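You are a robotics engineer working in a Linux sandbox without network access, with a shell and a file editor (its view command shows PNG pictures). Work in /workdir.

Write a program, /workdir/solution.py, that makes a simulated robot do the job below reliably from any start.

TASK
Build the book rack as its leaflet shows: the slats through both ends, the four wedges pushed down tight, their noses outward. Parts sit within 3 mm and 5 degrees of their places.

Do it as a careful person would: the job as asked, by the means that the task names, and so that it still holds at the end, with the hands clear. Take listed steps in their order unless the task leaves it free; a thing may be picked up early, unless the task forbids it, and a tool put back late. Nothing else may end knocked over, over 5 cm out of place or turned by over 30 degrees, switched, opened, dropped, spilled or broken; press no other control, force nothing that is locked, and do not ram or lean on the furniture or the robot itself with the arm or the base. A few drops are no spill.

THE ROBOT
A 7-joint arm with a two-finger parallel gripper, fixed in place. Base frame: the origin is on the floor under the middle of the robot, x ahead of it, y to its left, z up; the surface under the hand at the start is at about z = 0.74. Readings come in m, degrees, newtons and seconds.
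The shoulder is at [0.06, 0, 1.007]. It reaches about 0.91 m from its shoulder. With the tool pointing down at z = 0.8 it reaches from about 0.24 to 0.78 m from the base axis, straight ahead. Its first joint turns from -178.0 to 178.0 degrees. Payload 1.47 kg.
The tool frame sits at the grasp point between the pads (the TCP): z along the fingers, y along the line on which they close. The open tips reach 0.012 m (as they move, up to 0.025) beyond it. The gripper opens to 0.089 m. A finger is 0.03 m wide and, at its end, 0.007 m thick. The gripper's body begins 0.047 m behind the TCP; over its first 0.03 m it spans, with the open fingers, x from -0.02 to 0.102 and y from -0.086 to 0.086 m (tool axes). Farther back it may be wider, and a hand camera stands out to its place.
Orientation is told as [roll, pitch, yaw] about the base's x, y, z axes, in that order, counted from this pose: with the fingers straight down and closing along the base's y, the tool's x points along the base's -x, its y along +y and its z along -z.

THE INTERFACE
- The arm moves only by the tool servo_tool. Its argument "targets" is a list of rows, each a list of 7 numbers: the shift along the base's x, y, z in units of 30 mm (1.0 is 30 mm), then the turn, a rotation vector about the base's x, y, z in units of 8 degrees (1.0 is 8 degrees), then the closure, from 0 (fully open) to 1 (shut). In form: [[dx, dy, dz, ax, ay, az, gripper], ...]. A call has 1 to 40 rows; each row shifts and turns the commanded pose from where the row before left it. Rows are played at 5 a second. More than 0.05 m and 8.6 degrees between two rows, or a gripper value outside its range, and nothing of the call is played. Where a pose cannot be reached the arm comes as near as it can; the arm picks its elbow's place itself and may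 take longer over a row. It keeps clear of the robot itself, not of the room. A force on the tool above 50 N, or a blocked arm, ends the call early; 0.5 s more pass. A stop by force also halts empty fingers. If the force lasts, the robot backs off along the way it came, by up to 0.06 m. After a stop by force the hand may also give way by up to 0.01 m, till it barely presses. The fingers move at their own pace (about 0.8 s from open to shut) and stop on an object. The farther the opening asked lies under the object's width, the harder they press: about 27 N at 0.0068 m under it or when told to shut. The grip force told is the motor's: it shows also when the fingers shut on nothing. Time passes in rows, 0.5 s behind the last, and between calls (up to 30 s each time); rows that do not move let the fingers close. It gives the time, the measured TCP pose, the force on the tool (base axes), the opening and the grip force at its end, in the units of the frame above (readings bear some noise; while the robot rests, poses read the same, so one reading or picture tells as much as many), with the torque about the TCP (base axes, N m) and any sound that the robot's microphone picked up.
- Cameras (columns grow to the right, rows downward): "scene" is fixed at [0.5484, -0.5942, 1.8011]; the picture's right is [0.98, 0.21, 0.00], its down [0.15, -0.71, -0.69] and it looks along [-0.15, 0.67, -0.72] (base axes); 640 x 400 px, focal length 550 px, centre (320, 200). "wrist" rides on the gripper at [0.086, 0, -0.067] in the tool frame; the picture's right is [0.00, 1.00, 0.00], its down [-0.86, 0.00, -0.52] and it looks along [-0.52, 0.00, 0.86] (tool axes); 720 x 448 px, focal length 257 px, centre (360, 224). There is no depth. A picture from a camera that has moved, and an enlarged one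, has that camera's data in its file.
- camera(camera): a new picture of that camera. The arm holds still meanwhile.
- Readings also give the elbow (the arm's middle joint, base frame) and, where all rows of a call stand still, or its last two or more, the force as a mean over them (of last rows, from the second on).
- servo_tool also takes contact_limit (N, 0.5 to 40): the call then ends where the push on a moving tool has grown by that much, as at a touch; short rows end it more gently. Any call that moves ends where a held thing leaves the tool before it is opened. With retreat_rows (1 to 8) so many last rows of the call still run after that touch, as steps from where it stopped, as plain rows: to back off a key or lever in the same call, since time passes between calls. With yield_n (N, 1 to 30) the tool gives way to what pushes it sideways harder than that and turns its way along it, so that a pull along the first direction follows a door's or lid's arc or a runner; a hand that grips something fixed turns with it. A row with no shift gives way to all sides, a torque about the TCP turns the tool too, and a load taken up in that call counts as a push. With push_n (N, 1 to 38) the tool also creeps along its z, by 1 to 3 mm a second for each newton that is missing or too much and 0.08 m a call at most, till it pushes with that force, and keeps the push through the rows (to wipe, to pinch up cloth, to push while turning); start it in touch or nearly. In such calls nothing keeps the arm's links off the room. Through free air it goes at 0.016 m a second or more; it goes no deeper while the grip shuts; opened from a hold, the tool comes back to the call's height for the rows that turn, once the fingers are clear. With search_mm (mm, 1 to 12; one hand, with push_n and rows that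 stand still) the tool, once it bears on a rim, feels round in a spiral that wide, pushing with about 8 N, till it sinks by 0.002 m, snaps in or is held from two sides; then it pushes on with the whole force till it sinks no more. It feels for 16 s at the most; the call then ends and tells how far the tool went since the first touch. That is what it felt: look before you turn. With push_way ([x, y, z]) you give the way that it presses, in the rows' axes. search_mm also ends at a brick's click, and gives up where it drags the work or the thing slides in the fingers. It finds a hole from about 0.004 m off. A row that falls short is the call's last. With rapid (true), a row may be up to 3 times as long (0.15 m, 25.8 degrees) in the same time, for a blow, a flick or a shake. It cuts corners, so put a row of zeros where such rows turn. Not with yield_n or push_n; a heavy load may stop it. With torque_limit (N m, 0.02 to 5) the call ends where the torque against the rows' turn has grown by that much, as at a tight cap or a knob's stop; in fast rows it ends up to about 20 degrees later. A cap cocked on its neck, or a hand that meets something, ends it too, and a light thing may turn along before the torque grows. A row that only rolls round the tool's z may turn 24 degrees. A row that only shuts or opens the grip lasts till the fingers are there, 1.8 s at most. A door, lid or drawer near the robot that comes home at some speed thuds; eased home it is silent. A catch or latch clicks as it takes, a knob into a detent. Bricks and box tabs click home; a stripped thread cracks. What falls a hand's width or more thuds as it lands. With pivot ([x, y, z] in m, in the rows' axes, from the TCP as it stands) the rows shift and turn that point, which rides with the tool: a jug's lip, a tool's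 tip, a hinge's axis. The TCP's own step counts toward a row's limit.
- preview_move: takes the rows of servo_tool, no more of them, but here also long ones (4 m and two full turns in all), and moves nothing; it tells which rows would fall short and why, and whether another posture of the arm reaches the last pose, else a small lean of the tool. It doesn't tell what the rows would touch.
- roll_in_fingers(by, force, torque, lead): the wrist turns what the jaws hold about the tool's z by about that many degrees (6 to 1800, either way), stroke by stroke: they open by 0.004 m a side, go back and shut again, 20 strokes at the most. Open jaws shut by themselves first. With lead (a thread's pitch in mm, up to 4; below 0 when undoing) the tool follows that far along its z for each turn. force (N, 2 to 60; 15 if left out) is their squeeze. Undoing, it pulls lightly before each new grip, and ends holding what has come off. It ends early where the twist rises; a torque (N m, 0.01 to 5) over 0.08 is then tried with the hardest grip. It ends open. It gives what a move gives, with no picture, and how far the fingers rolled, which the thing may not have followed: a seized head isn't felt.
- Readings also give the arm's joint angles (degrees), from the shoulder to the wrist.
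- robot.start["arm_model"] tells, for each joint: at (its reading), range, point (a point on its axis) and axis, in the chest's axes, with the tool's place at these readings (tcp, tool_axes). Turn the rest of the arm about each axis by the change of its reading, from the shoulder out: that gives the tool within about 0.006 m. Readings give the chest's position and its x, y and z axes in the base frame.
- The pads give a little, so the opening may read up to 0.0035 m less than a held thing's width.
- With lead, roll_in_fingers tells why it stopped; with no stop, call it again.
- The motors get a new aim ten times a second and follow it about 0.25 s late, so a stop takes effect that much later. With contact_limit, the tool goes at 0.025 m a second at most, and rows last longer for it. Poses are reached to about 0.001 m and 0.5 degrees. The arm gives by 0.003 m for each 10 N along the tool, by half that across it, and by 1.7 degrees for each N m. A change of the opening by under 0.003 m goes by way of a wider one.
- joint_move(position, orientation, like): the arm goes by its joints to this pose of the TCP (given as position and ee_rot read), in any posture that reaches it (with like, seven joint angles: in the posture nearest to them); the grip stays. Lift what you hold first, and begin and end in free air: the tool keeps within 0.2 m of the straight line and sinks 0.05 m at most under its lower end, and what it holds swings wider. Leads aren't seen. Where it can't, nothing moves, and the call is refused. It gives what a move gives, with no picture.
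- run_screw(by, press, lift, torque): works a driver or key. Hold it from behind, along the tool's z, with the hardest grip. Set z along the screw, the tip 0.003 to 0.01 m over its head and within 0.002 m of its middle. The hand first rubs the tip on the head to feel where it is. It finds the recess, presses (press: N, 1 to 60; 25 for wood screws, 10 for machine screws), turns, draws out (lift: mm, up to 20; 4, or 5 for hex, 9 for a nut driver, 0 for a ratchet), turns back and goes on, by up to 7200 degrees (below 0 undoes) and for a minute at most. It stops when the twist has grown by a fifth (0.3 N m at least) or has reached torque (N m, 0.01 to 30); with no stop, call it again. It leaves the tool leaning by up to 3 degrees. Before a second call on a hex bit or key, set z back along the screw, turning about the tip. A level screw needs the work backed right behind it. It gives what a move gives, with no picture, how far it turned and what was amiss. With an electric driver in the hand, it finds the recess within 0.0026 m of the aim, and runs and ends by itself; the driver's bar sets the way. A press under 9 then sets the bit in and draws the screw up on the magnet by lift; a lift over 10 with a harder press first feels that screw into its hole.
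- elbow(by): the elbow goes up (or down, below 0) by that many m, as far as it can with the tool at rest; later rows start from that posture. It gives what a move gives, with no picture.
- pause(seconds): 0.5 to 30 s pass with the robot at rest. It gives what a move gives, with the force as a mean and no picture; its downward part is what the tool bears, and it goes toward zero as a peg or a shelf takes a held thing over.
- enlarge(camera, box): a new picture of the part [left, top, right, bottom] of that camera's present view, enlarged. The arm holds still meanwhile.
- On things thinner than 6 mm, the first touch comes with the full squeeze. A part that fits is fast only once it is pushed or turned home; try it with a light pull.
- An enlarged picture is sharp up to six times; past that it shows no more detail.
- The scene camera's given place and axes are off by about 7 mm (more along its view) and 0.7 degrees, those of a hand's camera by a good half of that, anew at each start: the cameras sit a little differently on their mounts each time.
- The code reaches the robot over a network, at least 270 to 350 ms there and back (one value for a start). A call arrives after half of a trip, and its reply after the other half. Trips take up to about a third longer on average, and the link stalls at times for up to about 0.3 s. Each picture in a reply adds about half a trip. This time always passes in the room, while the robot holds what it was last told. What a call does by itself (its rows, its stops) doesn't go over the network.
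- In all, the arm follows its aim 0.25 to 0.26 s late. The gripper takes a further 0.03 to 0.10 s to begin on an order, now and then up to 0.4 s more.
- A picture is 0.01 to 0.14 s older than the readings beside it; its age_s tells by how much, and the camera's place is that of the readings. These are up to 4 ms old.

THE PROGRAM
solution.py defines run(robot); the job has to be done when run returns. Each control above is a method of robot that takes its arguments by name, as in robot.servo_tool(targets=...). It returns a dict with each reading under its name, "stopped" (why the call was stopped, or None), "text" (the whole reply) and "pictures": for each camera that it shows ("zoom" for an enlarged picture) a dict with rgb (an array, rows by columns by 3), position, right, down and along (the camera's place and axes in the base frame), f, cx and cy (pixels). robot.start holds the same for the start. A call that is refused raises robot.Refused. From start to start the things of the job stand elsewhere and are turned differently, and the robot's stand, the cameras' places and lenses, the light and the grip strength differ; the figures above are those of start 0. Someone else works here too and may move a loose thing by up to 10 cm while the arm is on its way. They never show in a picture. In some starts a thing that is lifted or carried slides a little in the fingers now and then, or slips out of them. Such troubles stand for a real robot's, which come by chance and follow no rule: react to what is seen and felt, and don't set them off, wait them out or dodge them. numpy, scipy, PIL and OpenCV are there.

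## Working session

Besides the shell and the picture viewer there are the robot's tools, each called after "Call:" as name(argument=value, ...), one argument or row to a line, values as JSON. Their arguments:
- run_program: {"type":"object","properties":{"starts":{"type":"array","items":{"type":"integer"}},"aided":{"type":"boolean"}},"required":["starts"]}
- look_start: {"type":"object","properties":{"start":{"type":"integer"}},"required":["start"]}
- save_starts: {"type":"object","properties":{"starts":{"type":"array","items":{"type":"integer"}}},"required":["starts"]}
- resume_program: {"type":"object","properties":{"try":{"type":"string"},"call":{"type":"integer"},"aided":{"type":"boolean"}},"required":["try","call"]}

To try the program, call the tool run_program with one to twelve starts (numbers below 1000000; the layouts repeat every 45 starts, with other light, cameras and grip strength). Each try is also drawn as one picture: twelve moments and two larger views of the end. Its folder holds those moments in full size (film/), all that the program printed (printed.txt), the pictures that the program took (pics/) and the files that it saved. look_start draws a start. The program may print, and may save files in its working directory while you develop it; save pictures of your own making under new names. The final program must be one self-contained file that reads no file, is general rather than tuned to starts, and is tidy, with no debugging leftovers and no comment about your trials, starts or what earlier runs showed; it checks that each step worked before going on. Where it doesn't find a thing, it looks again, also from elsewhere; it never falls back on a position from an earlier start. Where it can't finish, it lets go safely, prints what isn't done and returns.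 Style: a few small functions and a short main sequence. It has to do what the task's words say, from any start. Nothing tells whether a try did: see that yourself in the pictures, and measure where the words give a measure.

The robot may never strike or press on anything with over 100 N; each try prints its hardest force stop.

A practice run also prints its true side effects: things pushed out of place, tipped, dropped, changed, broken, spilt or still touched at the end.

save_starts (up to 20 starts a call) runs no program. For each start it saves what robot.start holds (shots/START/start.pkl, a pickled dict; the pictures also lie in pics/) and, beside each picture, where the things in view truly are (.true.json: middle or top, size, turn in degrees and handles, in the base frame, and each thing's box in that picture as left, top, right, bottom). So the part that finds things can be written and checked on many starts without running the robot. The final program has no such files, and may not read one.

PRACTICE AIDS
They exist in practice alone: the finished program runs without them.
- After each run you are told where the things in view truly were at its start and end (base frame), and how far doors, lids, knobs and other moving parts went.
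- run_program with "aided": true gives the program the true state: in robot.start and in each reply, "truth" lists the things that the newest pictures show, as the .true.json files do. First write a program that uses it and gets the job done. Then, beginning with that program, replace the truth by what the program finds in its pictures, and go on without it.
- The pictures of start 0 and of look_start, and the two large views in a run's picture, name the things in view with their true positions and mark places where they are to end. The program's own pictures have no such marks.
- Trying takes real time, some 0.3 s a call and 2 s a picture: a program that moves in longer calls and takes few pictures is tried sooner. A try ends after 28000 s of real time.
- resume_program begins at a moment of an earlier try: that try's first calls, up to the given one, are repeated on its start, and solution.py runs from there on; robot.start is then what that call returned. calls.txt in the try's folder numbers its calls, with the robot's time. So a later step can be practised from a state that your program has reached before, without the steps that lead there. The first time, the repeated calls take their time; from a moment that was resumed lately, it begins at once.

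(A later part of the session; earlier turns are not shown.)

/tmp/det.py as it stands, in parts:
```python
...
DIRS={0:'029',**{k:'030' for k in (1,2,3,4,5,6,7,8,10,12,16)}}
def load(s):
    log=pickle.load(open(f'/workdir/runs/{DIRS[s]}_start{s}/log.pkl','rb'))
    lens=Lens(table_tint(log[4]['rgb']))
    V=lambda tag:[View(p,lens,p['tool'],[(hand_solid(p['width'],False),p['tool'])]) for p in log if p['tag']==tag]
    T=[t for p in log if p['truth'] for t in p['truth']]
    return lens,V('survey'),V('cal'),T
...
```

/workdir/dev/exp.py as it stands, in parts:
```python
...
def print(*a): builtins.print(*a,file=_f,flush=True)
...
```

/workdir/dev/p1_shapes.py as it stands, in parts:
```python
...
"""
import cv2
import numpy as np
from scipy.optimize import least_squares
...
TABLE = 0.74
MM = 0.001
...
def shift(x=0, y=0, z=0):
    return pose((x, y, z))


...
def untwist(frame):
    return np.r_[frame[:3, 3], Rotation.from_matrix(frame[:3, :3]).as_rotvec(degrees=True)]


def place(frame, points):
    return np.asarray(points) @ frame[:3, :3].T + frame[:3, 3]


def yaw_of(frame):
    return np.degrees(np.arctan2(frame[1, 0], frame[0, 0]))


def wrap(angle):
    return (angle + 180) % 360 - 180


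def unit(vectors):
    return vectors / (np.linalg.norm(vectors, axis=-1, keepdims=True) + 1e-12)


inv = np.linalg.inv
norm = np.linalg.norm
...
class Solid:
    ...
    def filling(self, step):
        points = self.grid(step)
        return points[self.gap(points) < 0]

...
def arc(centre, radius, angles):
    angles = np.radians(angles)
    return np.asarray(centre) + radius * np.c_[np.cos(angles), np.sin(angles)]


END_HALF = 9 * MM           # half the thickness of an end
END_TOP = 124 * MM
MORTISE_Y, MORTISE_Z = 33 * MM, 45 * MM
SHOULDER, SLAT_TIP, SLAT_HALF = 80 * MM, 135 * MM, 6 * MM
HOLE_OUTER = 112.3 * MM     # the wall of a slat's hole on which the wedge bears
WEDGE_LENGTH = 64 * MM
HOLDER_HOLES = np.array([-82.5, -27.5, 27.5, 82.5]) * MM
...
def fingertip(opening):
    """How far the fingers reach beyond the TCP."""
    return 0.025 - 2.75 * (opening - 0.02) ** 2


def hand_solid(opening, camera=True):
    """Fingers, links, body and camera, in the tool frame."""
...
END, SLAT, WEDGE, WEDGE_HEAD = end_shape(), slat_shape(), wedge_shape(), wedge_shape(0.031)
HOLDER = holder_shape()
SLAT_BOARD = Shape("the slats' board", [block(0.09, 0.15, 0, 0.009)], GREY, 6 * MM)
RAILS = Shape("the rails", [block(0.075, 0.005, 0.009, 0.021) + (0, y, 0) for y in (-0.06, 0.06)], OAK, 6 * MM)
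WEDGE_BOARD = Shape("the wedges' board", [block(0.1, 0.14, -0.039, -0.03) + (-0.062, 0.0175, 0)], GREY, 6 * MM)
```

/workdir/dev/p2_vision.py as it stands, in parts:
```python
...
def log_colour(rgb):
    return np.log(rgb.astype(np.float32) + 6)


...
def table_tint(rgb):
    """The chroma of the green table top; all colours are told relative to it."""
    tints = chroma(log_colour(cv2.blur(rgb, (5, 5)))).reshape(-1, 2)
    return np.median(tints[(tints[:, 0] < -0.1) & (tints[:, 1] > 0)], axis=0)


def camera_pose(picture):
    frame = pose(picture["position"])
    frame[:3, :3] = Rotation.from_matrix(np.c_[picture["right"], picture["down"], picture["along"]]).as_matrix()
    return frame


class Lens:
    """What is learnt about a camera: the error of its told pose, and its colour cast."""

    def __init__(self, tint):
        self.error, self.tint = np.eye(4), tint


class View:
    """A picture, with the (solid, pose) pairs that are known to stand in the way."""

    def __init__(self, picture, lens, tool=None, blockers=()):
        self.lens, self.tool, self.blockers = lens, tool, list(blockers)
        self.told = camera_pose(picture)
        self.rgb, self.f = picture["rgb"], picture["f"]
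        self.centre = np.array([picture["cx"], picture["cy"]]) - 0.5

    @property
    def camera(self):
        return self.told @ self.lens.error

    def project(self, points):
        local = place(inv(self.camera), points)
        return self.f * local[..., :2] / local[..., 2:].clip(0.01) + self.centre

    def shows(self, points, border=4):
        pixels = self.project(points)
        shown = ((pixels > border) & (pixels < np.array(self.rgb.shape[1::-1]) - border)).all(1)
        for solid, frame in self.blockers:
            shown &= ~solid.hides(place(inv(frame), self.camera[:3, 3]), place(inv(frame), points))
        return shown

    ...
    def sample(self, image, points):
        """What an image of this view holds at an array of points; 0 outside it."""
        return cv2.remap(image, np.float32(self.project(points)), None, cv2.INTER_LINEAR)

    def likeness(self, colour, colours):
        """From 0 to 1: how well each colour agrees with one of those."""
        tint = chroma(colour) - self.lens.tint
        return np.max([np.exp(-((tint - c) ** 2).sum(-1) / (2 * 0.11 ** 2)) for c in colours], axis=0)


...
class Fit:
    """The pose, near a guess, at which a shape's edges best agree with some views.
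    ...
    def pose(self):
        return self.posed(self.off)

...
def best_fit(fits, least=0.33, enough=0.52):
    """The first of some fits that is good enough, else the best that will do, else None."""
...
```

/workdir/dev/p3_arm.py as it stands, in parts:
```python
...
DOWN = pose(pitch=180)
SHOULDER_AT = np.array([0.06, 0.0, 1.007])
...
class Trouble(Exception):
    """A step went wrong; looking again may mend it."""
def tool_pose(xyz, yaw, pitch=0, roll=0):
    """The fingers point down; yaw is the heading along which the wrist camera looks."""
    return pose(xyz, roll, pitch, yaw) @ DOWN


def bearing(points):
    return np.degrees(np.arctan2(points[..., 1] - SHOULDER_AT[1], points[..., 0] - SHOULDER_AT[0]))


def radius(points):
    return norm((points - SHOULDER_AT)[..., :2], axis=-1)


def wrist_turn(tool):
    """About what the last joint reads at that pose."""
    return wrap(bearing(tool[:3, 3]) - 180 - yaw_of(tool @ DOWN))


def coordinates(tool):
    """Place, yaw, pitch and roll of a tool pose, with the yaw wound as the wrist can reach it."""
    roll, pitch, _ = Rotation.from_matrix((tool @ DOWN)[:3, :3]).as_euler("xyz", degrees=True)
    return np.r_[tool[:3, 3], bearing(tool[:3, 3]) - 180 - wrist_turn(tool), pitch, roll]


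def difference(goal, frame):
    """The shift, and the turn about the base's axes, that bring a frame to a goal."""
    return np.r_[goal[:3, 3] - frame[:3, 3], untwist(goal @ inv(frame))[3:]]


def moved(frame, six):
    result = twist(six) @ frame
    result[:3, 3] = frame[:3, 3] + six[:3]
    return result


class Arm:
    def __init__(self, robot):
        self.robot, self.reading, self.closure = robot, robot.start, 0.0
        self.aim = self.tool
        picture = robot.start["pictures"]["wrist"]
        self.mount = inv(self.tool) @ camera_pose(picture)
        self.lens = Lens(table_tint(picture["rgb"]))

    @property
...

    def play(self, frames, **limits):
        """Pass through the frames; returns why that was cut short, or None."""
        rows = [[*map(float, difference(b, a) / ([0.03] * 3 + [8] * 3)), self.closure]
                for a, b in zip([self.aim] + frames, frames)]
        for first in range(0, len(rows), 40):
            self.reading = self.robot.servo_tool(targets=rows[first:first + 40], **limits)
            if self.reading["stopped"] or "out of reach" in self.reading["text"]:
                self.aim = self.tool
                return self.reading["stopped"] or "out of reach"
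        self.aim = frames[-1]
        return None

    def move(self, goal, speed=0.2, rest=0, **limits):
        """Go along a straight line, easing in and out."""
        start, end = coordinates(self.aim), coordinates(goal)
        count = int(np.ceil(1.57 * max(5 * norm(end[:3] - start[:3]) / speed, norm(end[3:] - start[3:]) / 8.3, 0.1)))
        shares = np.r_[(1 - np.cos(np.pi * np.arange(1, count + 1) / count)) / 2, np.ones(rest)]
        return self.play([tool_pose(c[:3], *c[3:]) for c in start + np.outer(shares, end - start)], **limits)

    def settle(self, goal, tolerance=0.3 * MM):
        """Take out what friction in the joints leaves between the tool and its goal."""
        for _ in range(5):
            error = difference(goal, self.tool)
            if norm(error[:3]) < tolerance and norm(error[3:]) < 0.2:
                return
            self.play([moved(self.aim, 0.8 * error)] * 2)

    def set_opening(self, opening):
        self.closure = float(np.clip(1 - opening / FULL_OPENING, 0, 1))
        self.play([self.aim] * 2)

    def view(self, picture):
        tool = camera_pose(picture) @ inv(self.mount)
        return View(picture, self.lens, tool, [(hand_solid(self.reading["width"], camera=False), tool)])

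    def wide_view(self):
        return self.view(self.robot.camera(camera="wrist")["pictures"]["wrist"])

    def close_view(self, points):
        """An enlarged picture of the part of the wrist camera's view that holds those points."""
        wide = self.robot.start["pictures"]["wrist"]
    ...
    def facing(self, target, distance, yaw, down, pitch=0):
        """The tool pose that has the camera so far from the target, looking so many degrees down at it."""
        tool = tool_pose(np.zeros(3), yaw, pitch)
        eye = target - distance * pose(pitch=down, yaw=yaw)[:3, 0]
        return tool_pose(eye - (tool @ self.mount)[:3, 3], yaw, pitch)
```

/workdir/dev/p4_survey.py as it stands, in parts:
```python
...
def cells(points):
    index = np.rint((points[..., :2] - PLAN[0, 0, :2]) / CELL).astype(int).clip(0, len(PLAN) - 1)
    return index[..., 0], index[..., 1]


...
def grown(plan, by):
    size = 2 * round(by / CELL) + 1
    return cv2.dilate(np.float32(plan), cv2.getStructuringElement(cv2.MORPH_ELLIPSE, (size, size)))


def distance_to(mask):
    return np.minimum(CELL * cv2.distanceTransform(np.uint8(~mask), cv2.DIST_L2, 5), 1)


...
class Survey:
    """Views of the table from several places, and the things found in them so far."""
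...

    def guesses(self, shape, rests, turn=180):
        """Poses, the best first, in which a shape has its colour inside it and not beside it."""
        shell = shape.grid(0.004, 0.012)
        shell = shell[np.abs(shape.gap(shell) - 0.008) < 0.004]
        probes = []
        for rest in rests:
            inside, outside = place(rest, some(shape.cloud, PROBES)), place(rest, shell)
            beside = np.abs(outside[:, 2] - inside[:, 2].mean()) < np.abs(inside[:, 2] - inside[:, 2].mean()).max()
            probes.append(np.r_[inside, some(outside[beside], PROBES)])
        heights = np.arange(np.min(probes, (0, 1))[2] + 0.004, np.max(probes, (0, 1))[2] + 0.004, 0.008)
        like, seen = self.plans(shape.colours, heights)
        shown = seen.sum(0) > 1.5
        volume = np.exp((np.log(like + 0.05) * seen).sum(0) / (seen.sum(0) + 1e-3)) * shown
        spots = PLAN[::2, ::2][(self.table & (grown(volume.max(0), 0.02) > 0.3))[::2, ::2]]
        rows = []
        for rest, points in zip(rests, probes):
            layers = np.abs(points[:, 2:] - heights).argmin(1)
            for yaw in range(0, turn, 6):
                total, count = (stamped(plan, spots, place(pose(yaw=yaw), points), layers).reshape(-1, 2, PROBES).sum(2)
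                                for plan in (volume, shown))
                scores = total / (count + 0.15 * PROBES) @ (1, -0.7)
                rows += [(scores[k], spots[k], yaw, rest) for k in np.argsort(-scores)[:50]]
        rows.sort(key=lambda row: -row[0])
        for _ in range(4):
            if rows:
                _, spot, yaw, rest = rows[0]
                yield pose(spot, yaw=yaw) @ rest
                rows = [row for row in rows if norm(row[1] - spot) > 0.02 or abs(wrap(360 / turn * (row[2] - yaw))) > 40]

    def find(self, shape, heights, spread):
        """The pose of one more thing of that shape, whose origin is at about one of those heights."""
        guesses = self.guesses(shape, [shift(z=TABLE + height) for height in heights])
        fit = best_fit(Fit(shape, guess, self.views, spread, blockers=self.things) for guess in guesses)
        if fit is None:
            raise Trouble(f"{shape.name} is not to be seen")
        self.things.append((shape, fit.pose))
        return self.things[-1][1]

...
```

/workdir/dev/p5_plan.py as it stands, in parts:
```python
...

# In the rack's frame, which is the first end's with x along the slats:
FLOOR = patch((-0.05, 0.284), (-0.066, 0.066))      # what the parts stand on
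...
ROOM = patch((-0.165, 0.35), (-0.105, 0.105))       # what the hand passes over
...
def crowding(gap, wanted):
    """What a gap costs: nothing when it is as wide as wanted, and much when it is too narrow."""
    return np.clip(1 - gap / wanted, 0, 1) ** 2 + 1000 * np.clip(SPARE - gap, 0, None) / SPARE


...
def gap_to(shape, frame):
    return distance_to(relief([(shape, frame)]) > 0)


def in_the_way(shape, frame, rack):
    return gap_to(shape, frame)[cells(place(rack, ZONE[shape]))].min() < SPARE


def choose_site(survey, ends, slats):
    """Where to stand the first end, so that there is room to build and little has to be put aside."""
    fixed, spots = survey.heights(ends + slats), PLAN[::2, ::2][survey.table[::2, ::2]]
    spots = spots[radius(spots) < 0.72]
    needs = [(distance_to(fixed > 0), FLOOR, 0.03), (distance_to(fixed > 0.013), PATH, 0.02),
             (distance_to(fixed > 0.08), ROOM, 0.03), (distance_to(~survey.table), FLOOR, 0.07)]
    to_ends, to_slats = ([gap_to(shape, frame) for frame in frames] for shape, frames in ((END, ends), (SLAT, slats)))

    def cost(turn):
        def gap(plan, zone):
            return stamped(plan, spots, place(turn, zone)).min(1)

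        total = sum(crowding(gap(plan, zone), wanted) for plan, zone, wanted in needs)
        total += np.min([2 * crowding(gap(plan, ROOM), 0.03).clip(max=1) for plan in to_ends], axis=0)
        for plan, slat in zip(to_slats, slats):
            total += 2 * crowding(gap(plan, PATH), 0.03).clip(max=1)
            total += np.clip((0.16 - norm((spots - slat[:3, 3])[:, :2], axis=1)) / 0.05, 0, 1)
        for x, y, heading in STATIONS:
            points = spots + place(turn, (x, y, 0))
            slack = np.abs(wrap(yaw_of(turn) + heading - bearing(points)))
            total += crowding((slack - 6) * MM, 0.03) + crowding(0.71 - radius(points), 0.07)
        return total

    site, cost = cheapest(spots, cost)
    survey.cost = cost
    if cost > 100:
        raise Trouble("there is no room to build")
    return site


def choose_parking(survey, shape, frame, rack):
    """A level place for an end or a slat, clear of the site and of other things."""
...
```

View /tmp/m.png

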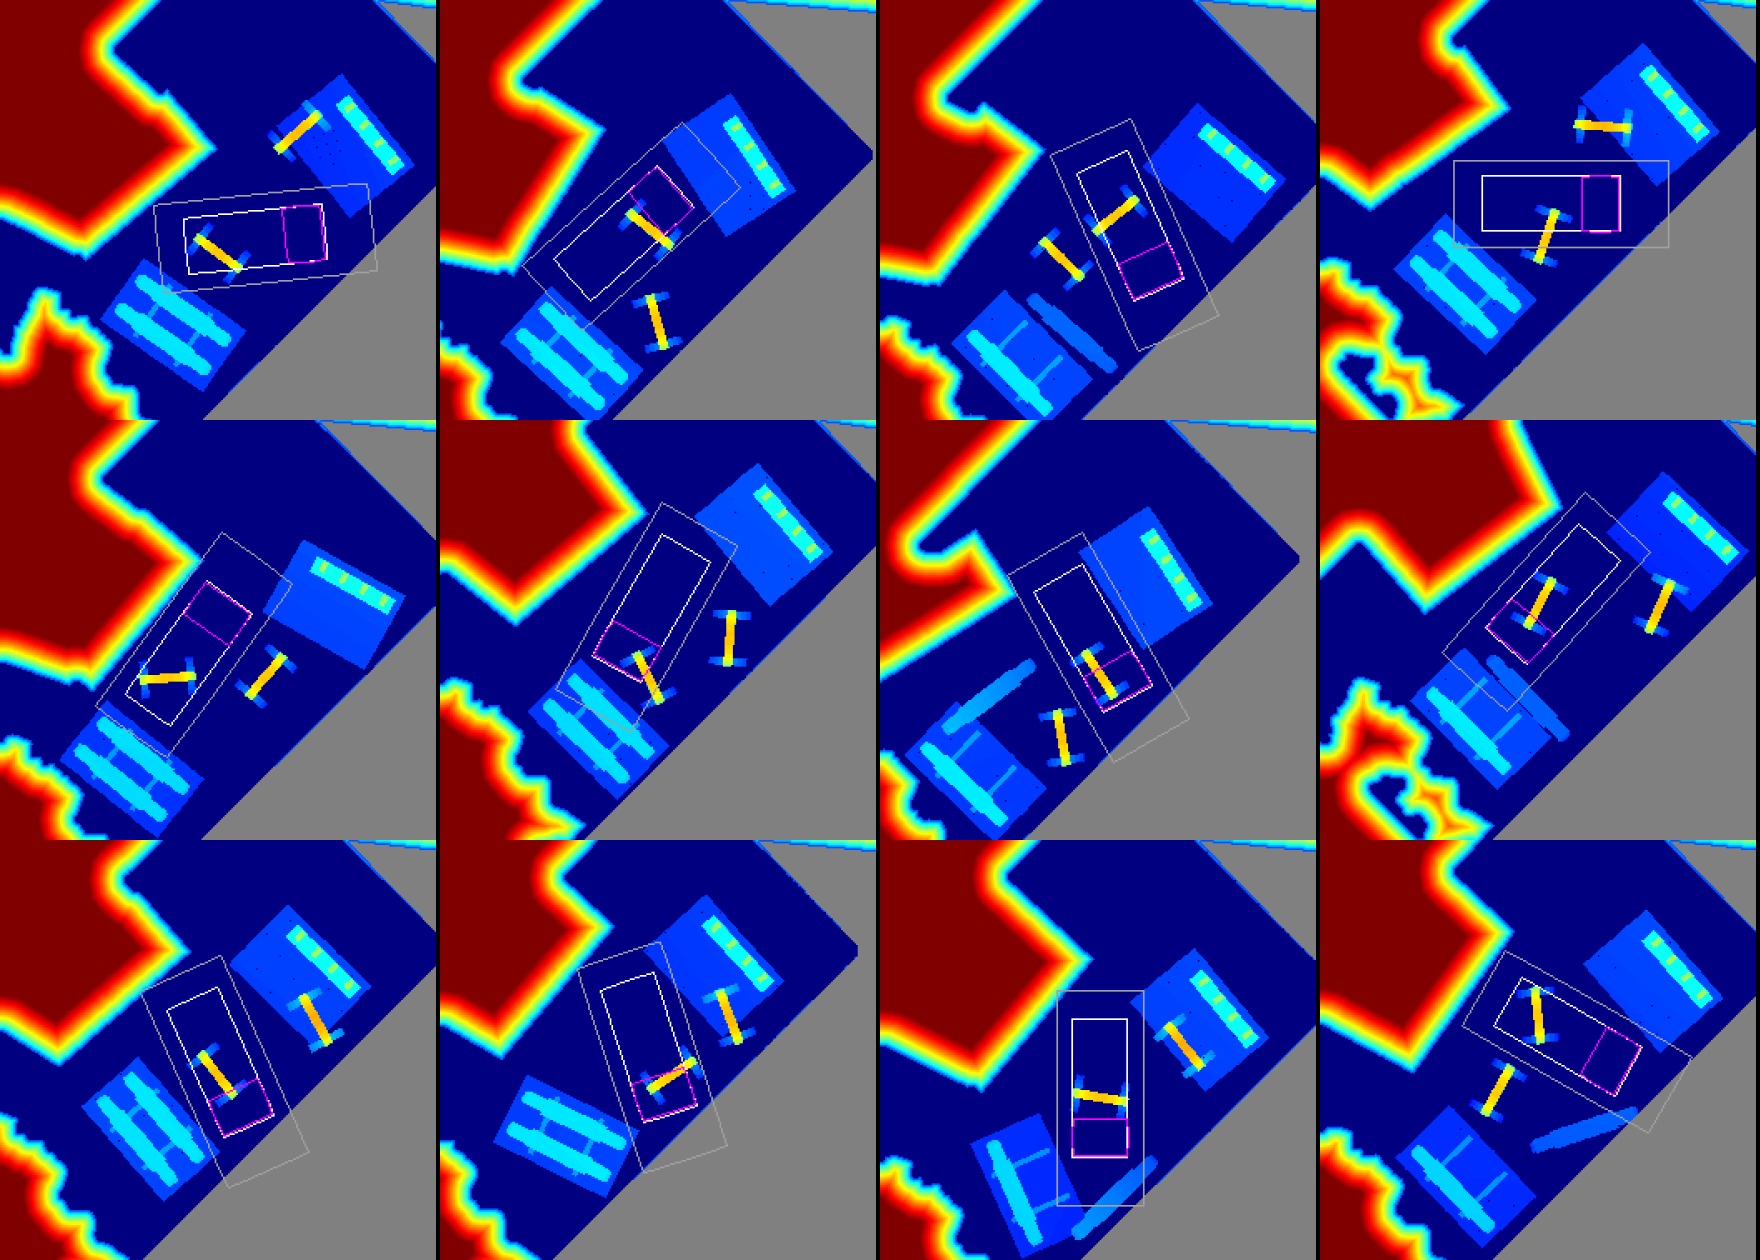

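```bash
cd /workdir/dev
python3 - <<'E'
s=open('p3_arm.py').read()
a=s.index('def coordinates')
s=s[:a]+'''def reach_left(tool):
    """How much farther out the arm could hold that pose."""
    wrist = place(tool, (0, 0, -0.2468)) - SHOULDER_AT
    return 0.6488 - np.hypot(wrist @ tool[:3, 2], norm(np.cross(wrist, tool[:3, 2])) - 0.076)


def drawn_in(tool):
    """That pose, or the first one on the way to the robot that is within reach."""
    for _ in range(3):
        tool = pose(min(reach_left(tool) - 0.005, 0) * unit((tool[:3, 3] - SHOULDER_AT) * (1, 1, 0))) @ tool
    return tool


'''+s[a:]
a=s.index('    @property\n    def force'); b=s.index('    def set_opening')
s=s[:a]+'''    def play(self, frames, **limits):
        """Pass through the frames; tells whether one of the limits ended that early."""
        rows = [[*map(float, difference(b, a) / ([0.03] * 3 + [8] * 3)), self.closure]
                for a, b in zip([self.aim] + frames, frames)]
        for first in range(0, len(rows), 40):
            self.reading = self.robot.servo_tool(targets=rows[first:first + 40], **limits)
            stopped = self.reading["stopped"] or ("out of reach" if "out of reach" in self.reading["text"] else "")
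            if stopped:
                self.aim = self.tool
                if limits and "as much as was asked" in stopped:
                    return True
                raise Trouble(stopped)
        self.aim = self.tool if "push_n" in limits else frames[-1]
        return False

    def follow(self, path, speed=0.2, rest=0, **limits):
        """Go along a path of coordinates, easing in and out, then stand still for some rows."""
        steps = np.diff(path, axis=0)
        rows = np.cumsum(np.r_[0, np.maximum(5 * norm(steps[:, :3], axis=1) / speed, norm(steps[:, 3:], axis=1) / 8.3)])
        count = int(1.57 * rows[-1]) + 1
        times = rows[-1] * np.r_[(1 - np.cos(np.pi * np.arange(1, count + 1) / count)) / 2, np.ones(rest)]
        path = np.transpose([np.interp(times, rows, column) for column in np.transpose(path)])
        return self.play([drawn_in(tool_pose(c[:3], *c[3:])) for c in path], **limits)

    def move(self, goal, speed=0.2, rest=0, **limits):
        return self.follow([coordinates(self.aim), coordinates(goal)], speed, rest, **limits)

    def rise(self, by, speed=0.1, **limits):
        return self.move(shift(z=by) @ self.aim, speed, **limits)

    def swing(self, goal):
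        """Go there through free air and arrive with the elbow up."""
        like = [bearing(goal[:3, 3]), 0, 0, 100, 0, 80, wrist_turn(goal)]
        turn = Rotation.from_matrix((goal @ DOWN)[:3, :3]).as_euler("xyz", degrees=True)
        try:
            self.reading = self.robot.joint_move(position=goal[:3, 3].tolist(), orientation=turn.tolist(),
                                                 like=list(map(float, like)))
            self.aim = self.tool
        except self.robot.Refused:
            self.move(goal)

    def settle(self, goal, speed=0.06, tolerance=0.5 * MM):
        """Go there, and take out what friction in the joints leaves between the tool and its goal."""
        self.move(goal, speed)
        for _ in range(8):
            error = difference(goal, self.tool)
            askew = norm(error[3:]) > 0.4
            if norm(error[:3]) < tolerance and not askew:
                return
            self.play([moved(self.aim, error.clip(-3, 3) * np.repeat([0.6, askew], 3))])

'''+s[b:]
s=s.replace('''        picture = robot.start["pictures"]["wrist"]
        self.mount = inv(self.tool) @ camera_pose(picture)
        self.lens = Lens(table_tint(picture["rgb"]))
''','''        self.mount = inv(self.tool) @ camera_pose(robot.start["pictures"]["wrist"])
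        self.lens = Lens()
''')
open('p3_arm.py','w').write(s)

s=open('p2_vision.py').read()
s=s.replace('''    def __init__(self, tint):
        self.error, self.tint = np.eye(4), tint
''','''    def __init__(self, tint=(0, 0)):
        self.error, self.tint = np.eye(4), tint
''')
open('p2_vision.py','w').write(s)

s=open('p5_plan.py').read()
s=s.replace("    survey.cost = cost\n","")
s+='''

def clearance(heights, points):
    """How far the lowest of some points is above what stands under it."""
    return (points[..., 2] - TABLE - heights[cells(points)]).min(-1)


def route(start, goal, body, heights, hazard):
    """The way from above one tool pose to another on which a body clears the heights, yet stays low."""
    a, b = coordinates(start), coordinates(goal)
    share = np.linspace(0, 1, 41)[:, None]
    bulge, ways = share * (1 - share), []
    for haste in (-1, 0, 1):
        line = a + (share + haste * bulge * np.repeat([0, 1], 3)) * (b - a)
        turned = np.array([place(tool_pose(np.zeros(3), *c[3:]), body) for c in line])
        for bend in itertools.product([0, -0.04, 0.04, -0.09, 0.09, -0.16, 0.16], repeat=2):
            path = line + 4 * bulge * np.r_[bend, 0, 0, 0, 0]
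            path[:, 2] -= clearance(heights, turned + path[:, None, :3]).clip(max=0)
            steps = np.diff(path, axis=0)
            run = np.cumsum(np.r_[0, norm(steps[:, :2], axis=1) + 2 * MM * norm(steps[:, 3:], axis=1)])
            path[:, 2] = (path[:, 2] - np.abs(run - run[:, None])).max(1)
            spots = path[:, :3]
            awkward = (np.clip(np.abs(radius(spots) - 0.49) - 0.2, 0, None) + hazard[cells(spots)]
                       + 0.01 * np.clip(np.abs(bearing(spots) - 180 - path[:, 3]) - 168, 0, None))
            ways.append((spots[:, 2].mean() + 0.3 * spots[:, 2].max() + 0.1 * run[-1] + 10 * awkward.mean(), path))
    return min(ways, key=lambda way: way[0])[1]
'''
open('p5_plan.py','w').write(s)
s=open('p1_shapes.py').read()
s=s.replace('import cv2\n','import itertools\n\nimport cv2\n',1)
open('p1_shapes.py','w').write(s)
E
cat > p6_hand.py <<'E'


# ---------------------------------------------------------------- picking, carrying, putting down

class Grip:
    """How a part is held: the tool's place and yaw on it, and the openings before and while holding."""

    def __init__(self, point, yaw, width, opening, closed, hover, loose, slide, variants):
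        self.point, self.yaw, self.width, self.opening, self.closed = np.array(point), yaw, width, opening, closed
        self.hover, self.loose, self.slide = hover, loose, slide
        self.variants = list(itertools.product(*variants))

    def tool(self, offset=0.0, pitch=0, roll=0):
        return tool_pose(self.point + (offset, 0, 0.0155 * np.radians(abs(pitch))), self.yaw, pitch, roll)


# loose: how far the part may be from where it was surveyed; slide: how far it may have slid in the fingers.
# variants: half turns of the part, offsets along it, pitches and rolls of the tool.
GRIPS = {
    END: Grip((0, 0, 0.083), 90, width=0.018, opening=0.05, closed=0, hover=0.075,
              loose=[2, 2, 1, 1, 1, 2], slide=[0.5, 3, 3, 3, 0.5, 0.5],
              variants=[(0, 180), [0], (0, -8, 8), (0, -4, 4)]),
    SLAT: Grip((0, 0, fingertip(0.042) - 0.0045), 0, width=0.042, opening=0.06, closed=0.0403, hover=0.1,
               loose=[2, 2, 1, 1, 1, 2], slide=[4, 0.3, 1.5, 0.5, 3, 0.3],
               variants=[(0, 180), (0, -0.015, 0.015, -0.03, 0.03), (0, -5, 5, -10, 10), (0, -4, 4)]),
    WEDGE: Grip((0.0215, 0, -0.002), 180, width=0.012, opening=0.04, closed=0, hover=0.06,
                loose=[2, 2, 0.5, 1, 1, 3], slide=[2, 0.5, 3, 0.3, 3, 0.3],
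                variants=[[0], [0], [0], (0, -3, 3, -6, 6, -9, 9)]),
}


def outline(solid, step):
    return np.r_[solid.corners[::1 + len(solid.corners) // 100], solid.filling(step)]


def strain(tool):
    """What it costs to hold the tool so: nothing while that is well within reach and the wrist's range."""
    return crowding(reach_left(tool) - 0.005, 0.015) + crowding((176 - abs(wrist_turn(tool))) * MM, 0.03)


class Hand:
    """The arm among the things of the latest survey, with what it holds."""

    def __init__(self, robot):
        self.arm, self.survey = Arm(robot), None
        self.load = self.held = self.origin = None

    def others(self, frame):
        """The things that may hide the one at that pose."""
        things = [thing for thing in self.survey.things if thing[1] is not frame]
        return things + [(self.load, self.arm.tool @ self.held)] if self.load else things

    def sight(self, shape, frame, spread, view=None, about=None):
        """Correct a thing's pose, in place, from a close view."""
        view = view or self.arm.close_view(place(frame, shape.cloud))
        fit = Fit(shape, frame.copy(), [view], spread, about, self.others(frame))
        if fit.score < 0.38:
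            raise Trouble(f"{shape.name} is not where it was")
        frame[:] = fit.pose

    def sight_load(self, view=None, share=1.0):
        """See how the load sits in the fingers."""
        view = view or self.arm.close_view(place(self.arm.tool @ self.held, self.load.corners))
        spread = np.array(GRIPS[self.load].slide) * share
        fit = best_fit(Fit(self.load, view.tool @ self.held, [view], spread * k, view.tool @ shift(z=0.015)
                           @ inv(self.held) @ pose(-self.held[:3, 3]) if False else None) for k in (1, 3))
        if fit is None:
            raise Trouble(f"{self.load.name} is not in the fingers as it was")
        self.held = inv(view.tool) @ fit.pose

    def travel(self, goal, rest=2):
        """Go round or over everything to that tool pose, or to as near above it as is clear."""
        body, heights = outline(hand_solid(self.arm.reading["width"]), 0.025), self.survey.heights()
        if self.load:
            body = np.r_[body, place(self.held, outline(self.load, 0.012))]
            heights, hazard = grown(heights, 0.014) + 0.016, np.clip(0.07 - distance_to(~self.survey.table), 0, None)
        else:
            heights, hazard = grown(heights, 0.02).clip(END_TOP + 0.01) + 0.02, 0 * heights
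        path = route(self.arm.aim, goal, body, heights, hazard)
        if path[0, 2] > self.arm.aim[2, 3] + MM:
            self.arm.rise(path[0, 2] - self.arm.aim[2, 3])
        self.arm.follow(path, 0.16 if self.load else 0.22, rest)

    def carry(self, frame):
        self.travel(frame @ inv(self.held))
        self.sight_load()

    def choose_grip(self, shape, frame, goals):
        """The cost, half turn and variant of the grip that best suits a part, and one of its goals."""
        grip, heights = GRIPS[shape], self.survey.heights([frame])
        hand = outline(hand_solid(grip.opening), 0.012)
        margins = [(grown(heights, by), weight) for by, weight in ((0.002, 200), (0.01, 3), (0.02, 1))]
        options = []
        for turn, offset, pitch, roll in grip.variants:
            tool = frame @ pose(yaw=turn) @ grip.tool(offset, pitch, roll)
            cost = strain(tool) + min(strain(goal @ grip.tool(offset, pitch)) for goal in goals)
            cost += sum(weight * (clearance(plan, place(tool, hand)) < -0.002) for plan, weight in margins)
            options.append((cost + abs(offset) / 0.015 + abs(pitch) / 6 + abs(roll) / 2, turn, offset, pitch, roll))
        return min(options)

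    def pick(self, shape, frame, goals):
        arm, grip = self.arm, GRIPS[shape]
        cost, turn, offset, pitch, roll = self.choose_grip(shape, frame, goals)
        if cost > 100:
            raise Trouble(f"the hand cannot get at {shape.name}")
        frame[:] = frame @ pose(yaw=turn)
        arm.set_opening(grip.opening)
        hover = shift(z=grip.hover) @ frame @ grip.tool(offset, pitch, roll)
        self.travel(hover, rest=0)
        arm.move(hover, rest=2)
        self.sight(WEDGE_HEAD if shape is WEDGE else shape, frame, grip.loose)
        tool = frame @ grip.tool(offset, pitch, roll)
        arm.move(shift(z=grip.hover - 0.03) @ tool, 0.1)
        if arm.move(tool, 0.05, contact_limit=6) and arm.tool[2, 3] > tool[2, 3] + 0.003:
            raise Trouble(f"the fingers met something on their way to {shape.name}")
        arm.settle(tool)
        arm.set_opening(grip.closed)
        if abs(arm.reading["width"] - grip.width + 0.001) > 0.003 or arm.reading["gripper_force"] < 2:
            raise Trouble(f"the fingers missed {shape.name}")
        self.survey.things = [thing for thing in self.survey.things if thing[1] is not frame]
        self.load, self.held, self.origin = shape, inv(grip.tool(offset, pitch)), frame

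    def release(self, opening, rise):
        """Let go of the load and draw the fingers up; returns where it is."""
        frame = self.arm.tool @ self.held
        self.survey.things.append((self.load, frame))
        self.load = None
        self.arm.set_opening(opening)
        self.arm.rise(rise)
        return frame

    def lower(self, frame):
        """Bring the load down until it bears, about at that pose."""
        self.arm.settle(shift(z=0.005) @ frame @ inv(self.held), tolerance=MM)
        self.arm.rise(-0.009, 0.02, contact_limit=3)

    def put(self, goals):
        """Put the load down at whichever of those poses suits the wrist."""
        goal = min(goals, key=lambda goal: strain(goal @ inv(self.held)) + 0.002 * abs(
            coordinates(goal @ inv(self.held))[3] - coordinates(self.arm.aim)[3]))
        self.carry(goal)
        self.lower(goal)
        return self.release(GRIPS[self.load].opening, GRIPS[self.load].hover)
E
python3 - <<'E'
s=open('/workdir/dev/p6_hand.py').read()
a=s.index("        fit = best_fit(Fit(self.load"); b=s.index("        if fit is None:\n            raise Trouble(f\"{self.load.name} is not in")
s=s[:a]+"        fit = best_fit(Fit(self.load, view.tool @ self.held, [view], spread * k) for k in (1, 3))\n"+s[b:]
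open('/workdir/dev/p6_hand.py','w').write(s)
E
cat > p7_job.py <<'E'


# ---------------------------------------------------------------- the job

SPAN = 2 * (END_HALF + SHOULDER)    # from one end's middle to the other's
TIGHT = 0.0338                      # how far a tight wedge stands out above its tenon
VIEWPOINTS = [(-0.3, 0.44, 22), (-0.15, 0.58, 35), (0.15, 0.58, 35), (0.3, 0.44, 22), (0, 0.44, 22)]
TENON = SLAT.corners[SLAT.corners[:, 0] > 0.06]


def seat(end, side):
    """The pose of a slat that is home in that end, with its x through the mortise."""
    return end @ shift(END_HALF + SHOULDER, side * MORTISE_Y, MORTISE_Z) @ pose(yaw=180)


def wedge_in(end, side, top=TIGHT, out=0.0):
    """The pose of a wedge whose top is so far above that tenon and whose back is so far from the end."""
    return seat(end, side) @ shift(SHOULDER + 2 * END_HALF + out, 0, SLAT_HALF + top)


def both_ways(frame):
    return [frame, frame @ pose(yaw=180)]


def levelled(frame):
    return pose(frame[:3, 3], yaw=yaw_of(frame))


def bare_tenon(view, slat):
    """How much of a slat's tenon still shows between its shoulder and the end."""
    xs = np.arange(0.07, 0.124, 0.25 * MM)
    points = place(slat, [[(x, y * MM, SLAT_HALF) for x in xs] for y in (-12, -10, -8, 8, 10, 12)])
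    colour = log_colour(view.sample(cv2.GaussianBlur(np.float32(view.rgb), (0, 0), 1), points).mean(0))
    darkening = (colour[:-6] - colour[6:]) @ (1.5, 0, -0.5) * view.shows(points[0])[6:]
    return xs[3 + darkening.argmax()] - SHOULDER if darkening.max() > 0.5 else 0.0


class Job(Hand):
    def __init__(self, robot):
        super().__init__(robot)
        self.site = self.rack = None
        self.fitted = {}    # by name: the shape, and its pose in the first end's frame

    # ---- seeing

    def look_around(self, attempt):
        """Survey the table, from other places at each attempt, and find every part."""
        arm, views = self.arm, []
        arm.set_opening(0.04)
        arm.rise(max(1.09 - arm.aim[2, 3], 0), 0.2)
        stray = arc((0, 0), 0.03 * (attempt > 0), [100 * attempt])[0]
        for k, (u, v, pitch) in enumerate(VIEWPOINTS):
            goal = tool_pose(place(pose(yaw=-45), (u + stray[0], v + stray[1], 1.09)), -135, pitch)
            if k == 0:
                arm.swing(goal)
            arm.move(goal, 0.23, rest=2)
            views.append(arm.wide_view())
        arm.lens.tint = table_tint(views[-1].rgb)
        self.survey = Survey(views)
        self.find_ends()
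        self.find_wedges()
        self.find_slats()

    def find_ends(self):
        self.ends = [self.survey.find(END, [0.004], [4, 4, 4, 3, 3, 4]) for _ in range(2)]
        if self.rack is not None:
            self.ends.sort(key=lambda end: norm((end - self.rack)[:3, 3]))
            for end, way in zip(self.ends, both_ways(self.rack)):
                end[:] = min(both_ways(end), key=lambda frame: abs(wrap(yaw_of(frame) - yaw_of(way))))
            self.rack = self.ends[0]
        self.parts = {name: self.rack @ local for name, (_, local) in self.fitted.items()}
        self.survey.things += [(shape, self.parts[name]) for name, (shape, _) in self.fitted.items()]

    def find_wedges(self):
        survey = self.survey
        self.holder = survey.find(HOLDER, [0.0397], [3, 6, 1, 0.3, 0.3, 3])
        self.holder[:] = min(both_ways(self.holder), key=lambda frame: survey.bare[cells(place(frame, WEDGE_BOARD.cloud))].mean())
        holes = [levelled(self.holder) @ shift(-0.0073, y, 0.035) for y in HOLDER_HOLES]
        self.wedges = [hole for hole in holes if survey.likeness(WEDGE_HEAD, hole) > 0.4]
        survey.things += [(WEDGE_BOARD, self.holder.copy())] + [(WEDGE, wedge) for wedge in self.wedges]

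    def find_slats(self):
        survey, loose = self.survey, 2 - sum(shape is SLAT for shape, _ in self.fitted.values())
        self.slats = [survey.find(SLAT, [0.007, 0.017, 0.027], [6, 4, 4, 1, 3, 3]) for _ in range(loose)]
        with contextlib.suppress(Trouble):
            survey.things.append((RAILS, survey.find(SLAT_BOARD, [0], [5, 5, 1, 0.3, 0.3, 3])))

    def inspect(self, target, distance, yaw, down, pitch=0):
        self.travel(drawn_in(self.arm.facing(target, distance, yaw, down, pitch)))

    def calibrate(self):
        """Learn how the wrist camera sits by looking at an end from five sides."""
        end = min(self.ends, key=lambda end: norm(end[:2, 3] - 0.35))
        centre, views = place(end, (0, 0, 0.06)), []
        for turn, down, pitch, distance in ((-110, 55, -10, 0.33), (-110, 80, 20, 0.23), (0, 60, 0, 0.3),
                                            (110, 85, 25, 0.23), (110, 50, -15, 0.33)):
            self.inspect(centre, distance, bearing(centre) + 180 + turn, down, pitch)
            views.append(self.arm.close_view(place(end, END.corners * 1.15)))
        blockers = self.others(end)
        for shifts, turns in ((5, 2), (1, 0.5), (0.5, 0.3)):
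            fits = [Fit(END, end, [view], [shifts] * 3 + [turns] * 3, blockers=blockers) for view in views]
            fits = [fit for fit in fits if fit.score > 0.4]
            if len(fits) < 4:
                self.arm.lens.error = np.eye(4)
                raise Trouble("an end is not where it was")
            end = calibrate(self.arm.lens, fits)

    # ---- the steps

    def clear_site(self, site, keep):
        """Put aside the loose parts that are in the way."""
        for shape, frames in ((END, self.ends), (SLAT, self.slats)):
            for k, frame in enumerate(frames):
                if frame is not keep and in_the_way(shape, frame, site):
                    goals = both_ways(choose_parking(self.survey, shape, frame, site))
                    self.pick(shape, frame, goals)
                    frames[k] = self.put(goals)

    def stand_first_end(self):
        if self.rack is not None and (np.abs(untwist(inv(self.site) @ self.rack)) < [0.01] * 3 + [2, 2, 4]).all():
            return
        self.site, self.rack = choose_site(self.survey, self.ends, self.slats), None
        self.ends.sort(key=lambda end: gap_to(END, end)[cells(place(self.site, ROOM))].min())
        self.clear_site(self.site, self.ends[0])
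        self.pick(END, self.ends[0], both_ways(self.site))
        self.rack = self.ends[0] = self.put(both_ways(self.site))
        self.rack[:] = self.site

    def fit_slat(self, side):
        arm = self.arm
        if not self.fitted:
            self.stand_first_end()
        self.clear_site(self.rack, self.rack)
        goals = [seat(self.rack, side) @ shift(-out) for out in [0.08]]
        self.pick(SLAT, min(self.slats, key=lambda slat: self.choose_grip(SLAT, slat, goals)), goals)
        self.carry(seat(self.rack, side) @ shift(-0.085, -0.03 * side, 0.06) @ pose(pitch=-8))
        self.sight(END, self.rack, [3, 3, 0.2, 0.1, 0.1, 2])
        home = seat(self.rack, side)
        arm.move(shift(z=max((arm.tool @ self.held - home)[2, 3], 0)) @ home @ shift(-0.075) @ inv(self.held), 0.1)
        arm.move(home @ shift(-0.075) @ inv(self.held), 0.1, rest=2)
        self.sight_load()
        arm.settle(home @ shift(-0.06) @ inv(self.held))
        self.push_slat(0.062)
        slat = self.release(0.052, 0.1)
        self.travel(tool_pose(place(self.rack, (0.03, 0, 0.2)), yaw_of(self.rack) + 180, 10))
        self.sight(END, self.rack, [3, 3, 0.2, 0.1, 0.5, 2])
        slat[:] = seat(self.rack, side)
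        self.sight(SLAT, slat, [2, 0.5, 2, 0.5, 2, 1])
        if norm(place(inv(seat(self.rack, side)) @ slat, (SHOULDER, 0, 0)) - (SHOULDER, 0, 0)) > 0.003:
            raise Trouble("the slat is not home")
        self.fitted["slat", side] = SLAT, inv(self.rack) @ slat

    def push_slat(self, distance):
        """Push the lightly held slat along itself, and again with a wiggle while any of its tenon shows."""
        for wiggle in (0, 2, 2):
            start, count = self.arm.aim @ self.held, max(8, int(distance / 0.006))
            self.arm.play([start @ shift(SHOULDER + distance * min(k / count, 1))
                           @ pose(yaw=wiggle * (k < count) * np.sin(k * np.pi / 2)) @ shift(-SHOULDER) @ inv(self.held)
                           for k in range(1, count + 2)])
            self.sight_load()
            slat = self.arm.tool @ self.held
            distance = bare_tenon(self.arm.close_view(place(slat, TENON)), slat) + 0.002
            if distance < 0.0025:
                return

    def fit_wedge(self, which, side):
        arm, end = self.arm, self.ends[which]
        slat = self.parts["slat", -side if which else side]
        slat[:] = min(both_ways(slat), key=lambda frame: abs(wrap(yaw_of(frame) - yaw_of(end) + 180)))
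        if not self.wedges:
            raise Trouble("no wedge is left in the holder")
        goals = [wedge_in(end, side)]
        self.pick(WEDGE, min(self.wedges, key=lambda wedge: self.choose_grip(WEDGE, wedge, goals)), goals)
        self.carry(wedge_in(end, side, WEDGE_LENGTH + 0.04, 0.03))
        self.sight(END, end, [2, 2, 0.2, 0.1, 0.3, 1])
        slat[:] = seat(end, side)
        self.sight(SLAT, slat, [1.5, 0.5, 0.3, 0.3, 1, 0.5], arm.close_view(place(slat, TENON)), slat @ shift(0.1))
        for dither in (0, 0, 0.6, -0.6, 1.2, -1.2):
            arm.settle(self.over_hole(end, side, slat) @ inv(self.held), tolerance=0.4 * MM)
            view = arm.close_view(place(wedge_in(end, side, WEDGE_LENGTH - 0.005), WEDGE.corners))
            self.sight_load(view, 0.4)
            self.sight(SLAT, slat, [1, 0.5, 0.3, 0.3, 1, 0.5], view, slat @ shift(0.1))
            over = self.over_hole(end, side, slat) @ shift(y=dither * MM)
            error = difference(over @ inv(self.held), arm.tool)
            if norm(error[:2]) > 0.4 * MM:
                arm.settle(over @ inv(self.held), tolerance=0.4 * MM)
            arm.rise(-0.014, 0.02, contact_limit=3)
            if (over - arm.tool @ self.held)[2, 3] > 0.009:
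                break
        else:
            raise Trouble("the wedge does not go into its hole")
        goal = wedge_in(end, side, WEDGE_LENGTH - 0.024, 0.4 * MM)
        way = place(inv(end), goal[:3, 3]) - place(inv(end), (arm.tool @ self.held)[:3, 3])
        arm.move(pose(end[:3, :3] @ (way * (1, 0, 1))) @ arm.aim, 0.02, contact_limit=4)
        wedge = self.release(0.03, 0.04)
        self.fitted["wedge", which, side] = WEDGE, inv(self.rack) @ wedge_in(end, side)
        self.press(wedge_in(end, side))

    def over_hole(self, end, side, slat):
        """The pose of a wedge whose tip is just above the middle of what shows of the slat's hole."""
        wall = place(inv(wedge_in(end, side, 0)) @ slat, (HOLE_OUTER, 0, SLAT_HALF))
        if wall[0] < 0.009:
            raise Trouble("the tenon is not far enough through")
        return wedge_in(end, side, 0) @ shift(max((wall[0] - 0.0107) / 2, 0.3 * MM), wall[1], wall[2] + WEDGE_LENGTH + 0.004)

    def press(self, wedge):
        """Push a wedge down with the shut fingertips until it bears."""
        arm = self.arm
        tool = wedge @ tool_pose((0.0215, 0, 0.0241), 180)
        arm.set_opening(0)
        arm.settle(shift(z=0.008) @ tool, tolerance=MM)
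        for force in (1.5, 1.5, 2.5, 4, 7):
            arm.play([arm.aim] * 10, push_n=force)
            if arm.tool[2, 3] < tool[2, 3] + 0.001:
                break
        arm.rise(0.05)

    def fit_second_end(self):
        arm, end = self.arm, self.ends[1]
        home = self.rack @ shift(SPAN) @ pose(yaw=180)
        self.pick(END, end, both_ways(home @ shift(-0.112)))
        if strain(home @ inv(self.held)) > strain(home @ pose(yaw=180) @ inv(self.held)):
            self.held = self.held @ pose(yaw=180)
        self.carry(home @ shift(-0.112))
        view, slats = arm.wide_view(), [self.parts["slat", side] for side in (-1, 1)]
        for slat in slats:
            self.sight(SLAT, slat, [2, 2, 1, 0.3, 1, 1], view)
        middle = np.mean([place(inv(home) @ slat, (-SHOULDER - END_HALF, 0, 0)) for slat in slats], axis=0)
        home = home @ shift(*middle[:2])
        arm.move(home @ shift(-0.112, 0, 0.014) @ inv(self.held), 0.1)
        arm.move(home @ shift(-0.061, 0, 0.014) @ inv(self.held), 0.06)
        self.lower(home @ shift(-0.061))
        self.load = None
        arm.set_opening(0.022)
        arm.rise(MM)
        arm.move(pose(0.067 * home[:3, 0]) @ arm.aim, 0.03)
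        arm.set_opening(0.04)
        arm.rise(0.08)

    def tighten(self):
        for which, side in itertools.product((0, 1), (-1, 1)):
            wedge = wedge_in(self.ends[which], side)
            self.arm.set_opening(0)
            self.travel(shift(z=0.05) @ wedge @ GRIPS[WEDGE].tool())
            self.sight(END, self.ends[which], [2, 2, 0.2, 0.1, 0.3, 1])
            self.press(wedge_in(self.ends[which], side))

    def let_go(self):
        self.load = None
        self.arm.set_opening(0.05)
        self.arm.rise(0.08)


def run(robot):
    job = Job(robot)
    steps = [("getting ready", job.calibrate), ("the first end", job.stand_first_end),
             ("the first slat", job.fit_slat, -1), ("the second slat", job.fit_slat, 1),
             ("the first wedge", job.fit_wedge, 0, -1), ("the second wedge", job.fit_wedge, 0, 1),
             ("the second end", job.fit_second_end),
             ("the third wedge", job.fit_wedge, 1, -1), ("the fourth wedge", job.fit_wedge, 1, 1),
             ("tightening the wedges", job.tighten)]
    for done, (name, step, *details) in enumerate(steps):
        for attempt in range(ATTEMPTS):
            try:
                job.look_around(attempt)
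                step(*details)
                break
            except Trouble as trouble:
                print(f"{name}: {trouble}")
                job.let_go()
        else:
            print("Not done:", ", ".join(step[0] for step in steps[done:]))
            return
    job.arm.rise(0.1)
    print("The rack is built.")
ATTEMPTS=2
E
python3 - <<'E'
s=open('/workdir/dev/p1_shapes.py').read()
s=s.replace('import itertools\n','import contextlib\nimport itertools\n',1)
open('/workdir/dev/p1_shapes.py','w').write(s)
s=open('/workdir/dev/p4_survey.py').read()
s=s.replace('''    def guesses(self''','''    def likeness(self, shape, frame):
        """From 0 to 1: how far a shape at that pose has its colour in the views that show it."""
        points = place(frame, shape.cloud[shape.gap(shape.cloud) < -0.004])
        return np.median([view.sample(np.float32(view.likeness(colour, shape.colours)), points[None]).mean()
                          for view, colour in zip(self.views, self.colours) if view.shows(points).all()] or [0])

    def guesses(self''')
open('/workdir/dev/p4_survey.py','w').write(s)
E
python3 build.py
cat > /tmp/t1.py <<'E'
exec(open('/tmp/det.py').read().split("if __name__")[0])
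L=pickle.load(open('/workdir/dev/lens.pkl','rb'))
np.set_printoptions(precision=2)
for s in DIRS:
    lens,sv,cal,T=load(s); lens.error=L[s]; t0=time.time()
    j=Job.__new__(Job); j.rack=None; j.fitted={}; j.load=None; j.survey=Survey(sv); j.find_ends(); j.find_wedges(); j.find_slats()
    lk=[j.survey.likeness(WEDGE_HEAD,j.holder@shift(-.0073,y,.035)) for y in list(HOLDER_HOLES)+[-.055,0,.055]]
    site=choose_site(j.survey,j.ends,j.slats); j.ends.sort(key=lambda end: gap_to(END, end)[cells(place(site, ROOM))].min())
    f=lambda o:'%.1f/%d,%d,%d'%(o[0],o[2]*1e3,o[3],o[4])
    o=[f(j.choose_grip(END,j.ends[0],both_ways(site)))]
    j.ends[0][:]=site
    o+=[f(j.choose_grip(END,j.ends[1],both_ways(site@shift(.29)))),'|']
    o+=[f(j.choose_grip(SLAT,x,[seat(site,1)@shift(-.08)])) for x in j.slats]+['|']
    o+=[f(j.choose_grip(WEDGE,x,[wedge_in(site,1)])) for x in j.wedges]
    print(s,np.array(lk),*o,'%.1f'%(time.time()-t0))
E
python3 /tmp/t1.py
```

```text
0 [0.87 0.87 0.87 0.87 0.09 0.09 0.09] 0.0/0,0,0 0.0/0,0,0 | 0.0/0,0,0 0.0/0,0,0 | 1.0/0,0,0 1.0/0,0,0 1.0/0,0,0 1.0/0,0,0 6.4
1 [0.94 0.96 0.95 0.9  0.1  0.09 0.06] 0.0/0,0,0 0.0/0,0,0 | 0.0/0,0,0 0.0/0,0,0 | 1.0/0,0,0 1.0/0,0,0 1.0/0,0,0 1.0/0,0,0 6.6
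2 [0.83 0.94 0.95 0.94 0.08 0.1  0.09] 0.0/0,0,0 0.0/0,0,0 | 3.0/0,0,-4 0.0/0,0,0 | 1.0/0,0,0 1.0/0,0,0 1.0/0,0,0 1.0/0,0,0 6.4
3 [0.9  0.91 0.89 0.83 0.07 0.1  0.09] 0.0/0,0,0 0.0/0,0,0 | 0.0/0,0,0 0.0/0,0,0 | 1.0/0,0,0 1.0/0,0,0 1.0/0,0,0 4.0/0,0,-6 6.4
4 [0.78 0.79 0.87 0.92 0.08 0.1  0.08] 0.0/0,0,0 0.0/0,0,0 | 0.0/0,0,0 0.0/0,0,0 | 1.0/0,0,0 1.0/0,0,0 1.0/0,0,0 1.0/0,0,0 6.8
5 [0.98 0.96 0.95 0.93 0.1  0.11 0.09] 0.0/0,0,0 0.0/0,0,0 | 0.0/0,0,0 0.0/0,0,0 | 1.0/0,0,0 1.0/0,0,0 1.0/0,0,0 4.1/0,0,-6 6.9
6 [0.88 0.88 0.9  0.89 0.13 0.13 0.1 ] 0.0/0,0,0 2683.6/0,-8,0 | 0.8/0,-5,0 2.7/-15,-10,0 | 1.0/0,0,0 1.0/0,0,0 1.0/0,0,0 1.0/0,0,0 7.2
7 [0.93 0.92 0.93 0.91 0.08 0.1  0.08] 0.0/0,0,0 0.0/0,0,0 | 5.7/-30,-10,-4 0.0/0,0,0 | 1.0/0,0,0 1.0/0,0,0 1.0/0,0,0 1.0/0,0,0 6.9
8 [0.77 0.79 0.87 0.79 0.1  0.08 0.06] 0.0/0,0,0 0.3/0,0,0 | 0.0/0,0,0 0.0/0,0,0 | 1.0/0,0,0 1.0/0,0,0 1.0/0,0,0 1.0/0,0,0 8.2
10 [0.69 0.78 0.73 0.73 0.09 0.09 0.06] 0.0/0,0,0 4044.9/0,-8,0 | 0.0/0,0,0 0.0/0,0,0 | 1.0/0,0,0 1.0/0,0,0 1.0/0,0,0 5.5/0,0,-9 6.6
12 [0.86 0.76 0.71 0.82 0.1  0.12 0.09] 0.0/0,0,0 0.0/0,0,0 | 0.0/0,0,0 0.0/0,0,0 | 1.0/0,0,0 1.0/0,0,0 1.0/0,0,0 1.0/0,0,0 6.9
16 [0.94 0.95 0.94 0.91 0.08 0.08 0.07] 0.0/0,0,0 1.4/0,-8,0 | 0.0/0,0,0 0.0/0,0,0 | 1.1/0,0,0 1.1/0,0,0 1.1/0,0,0 1.1/0,0,0 6.6
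```

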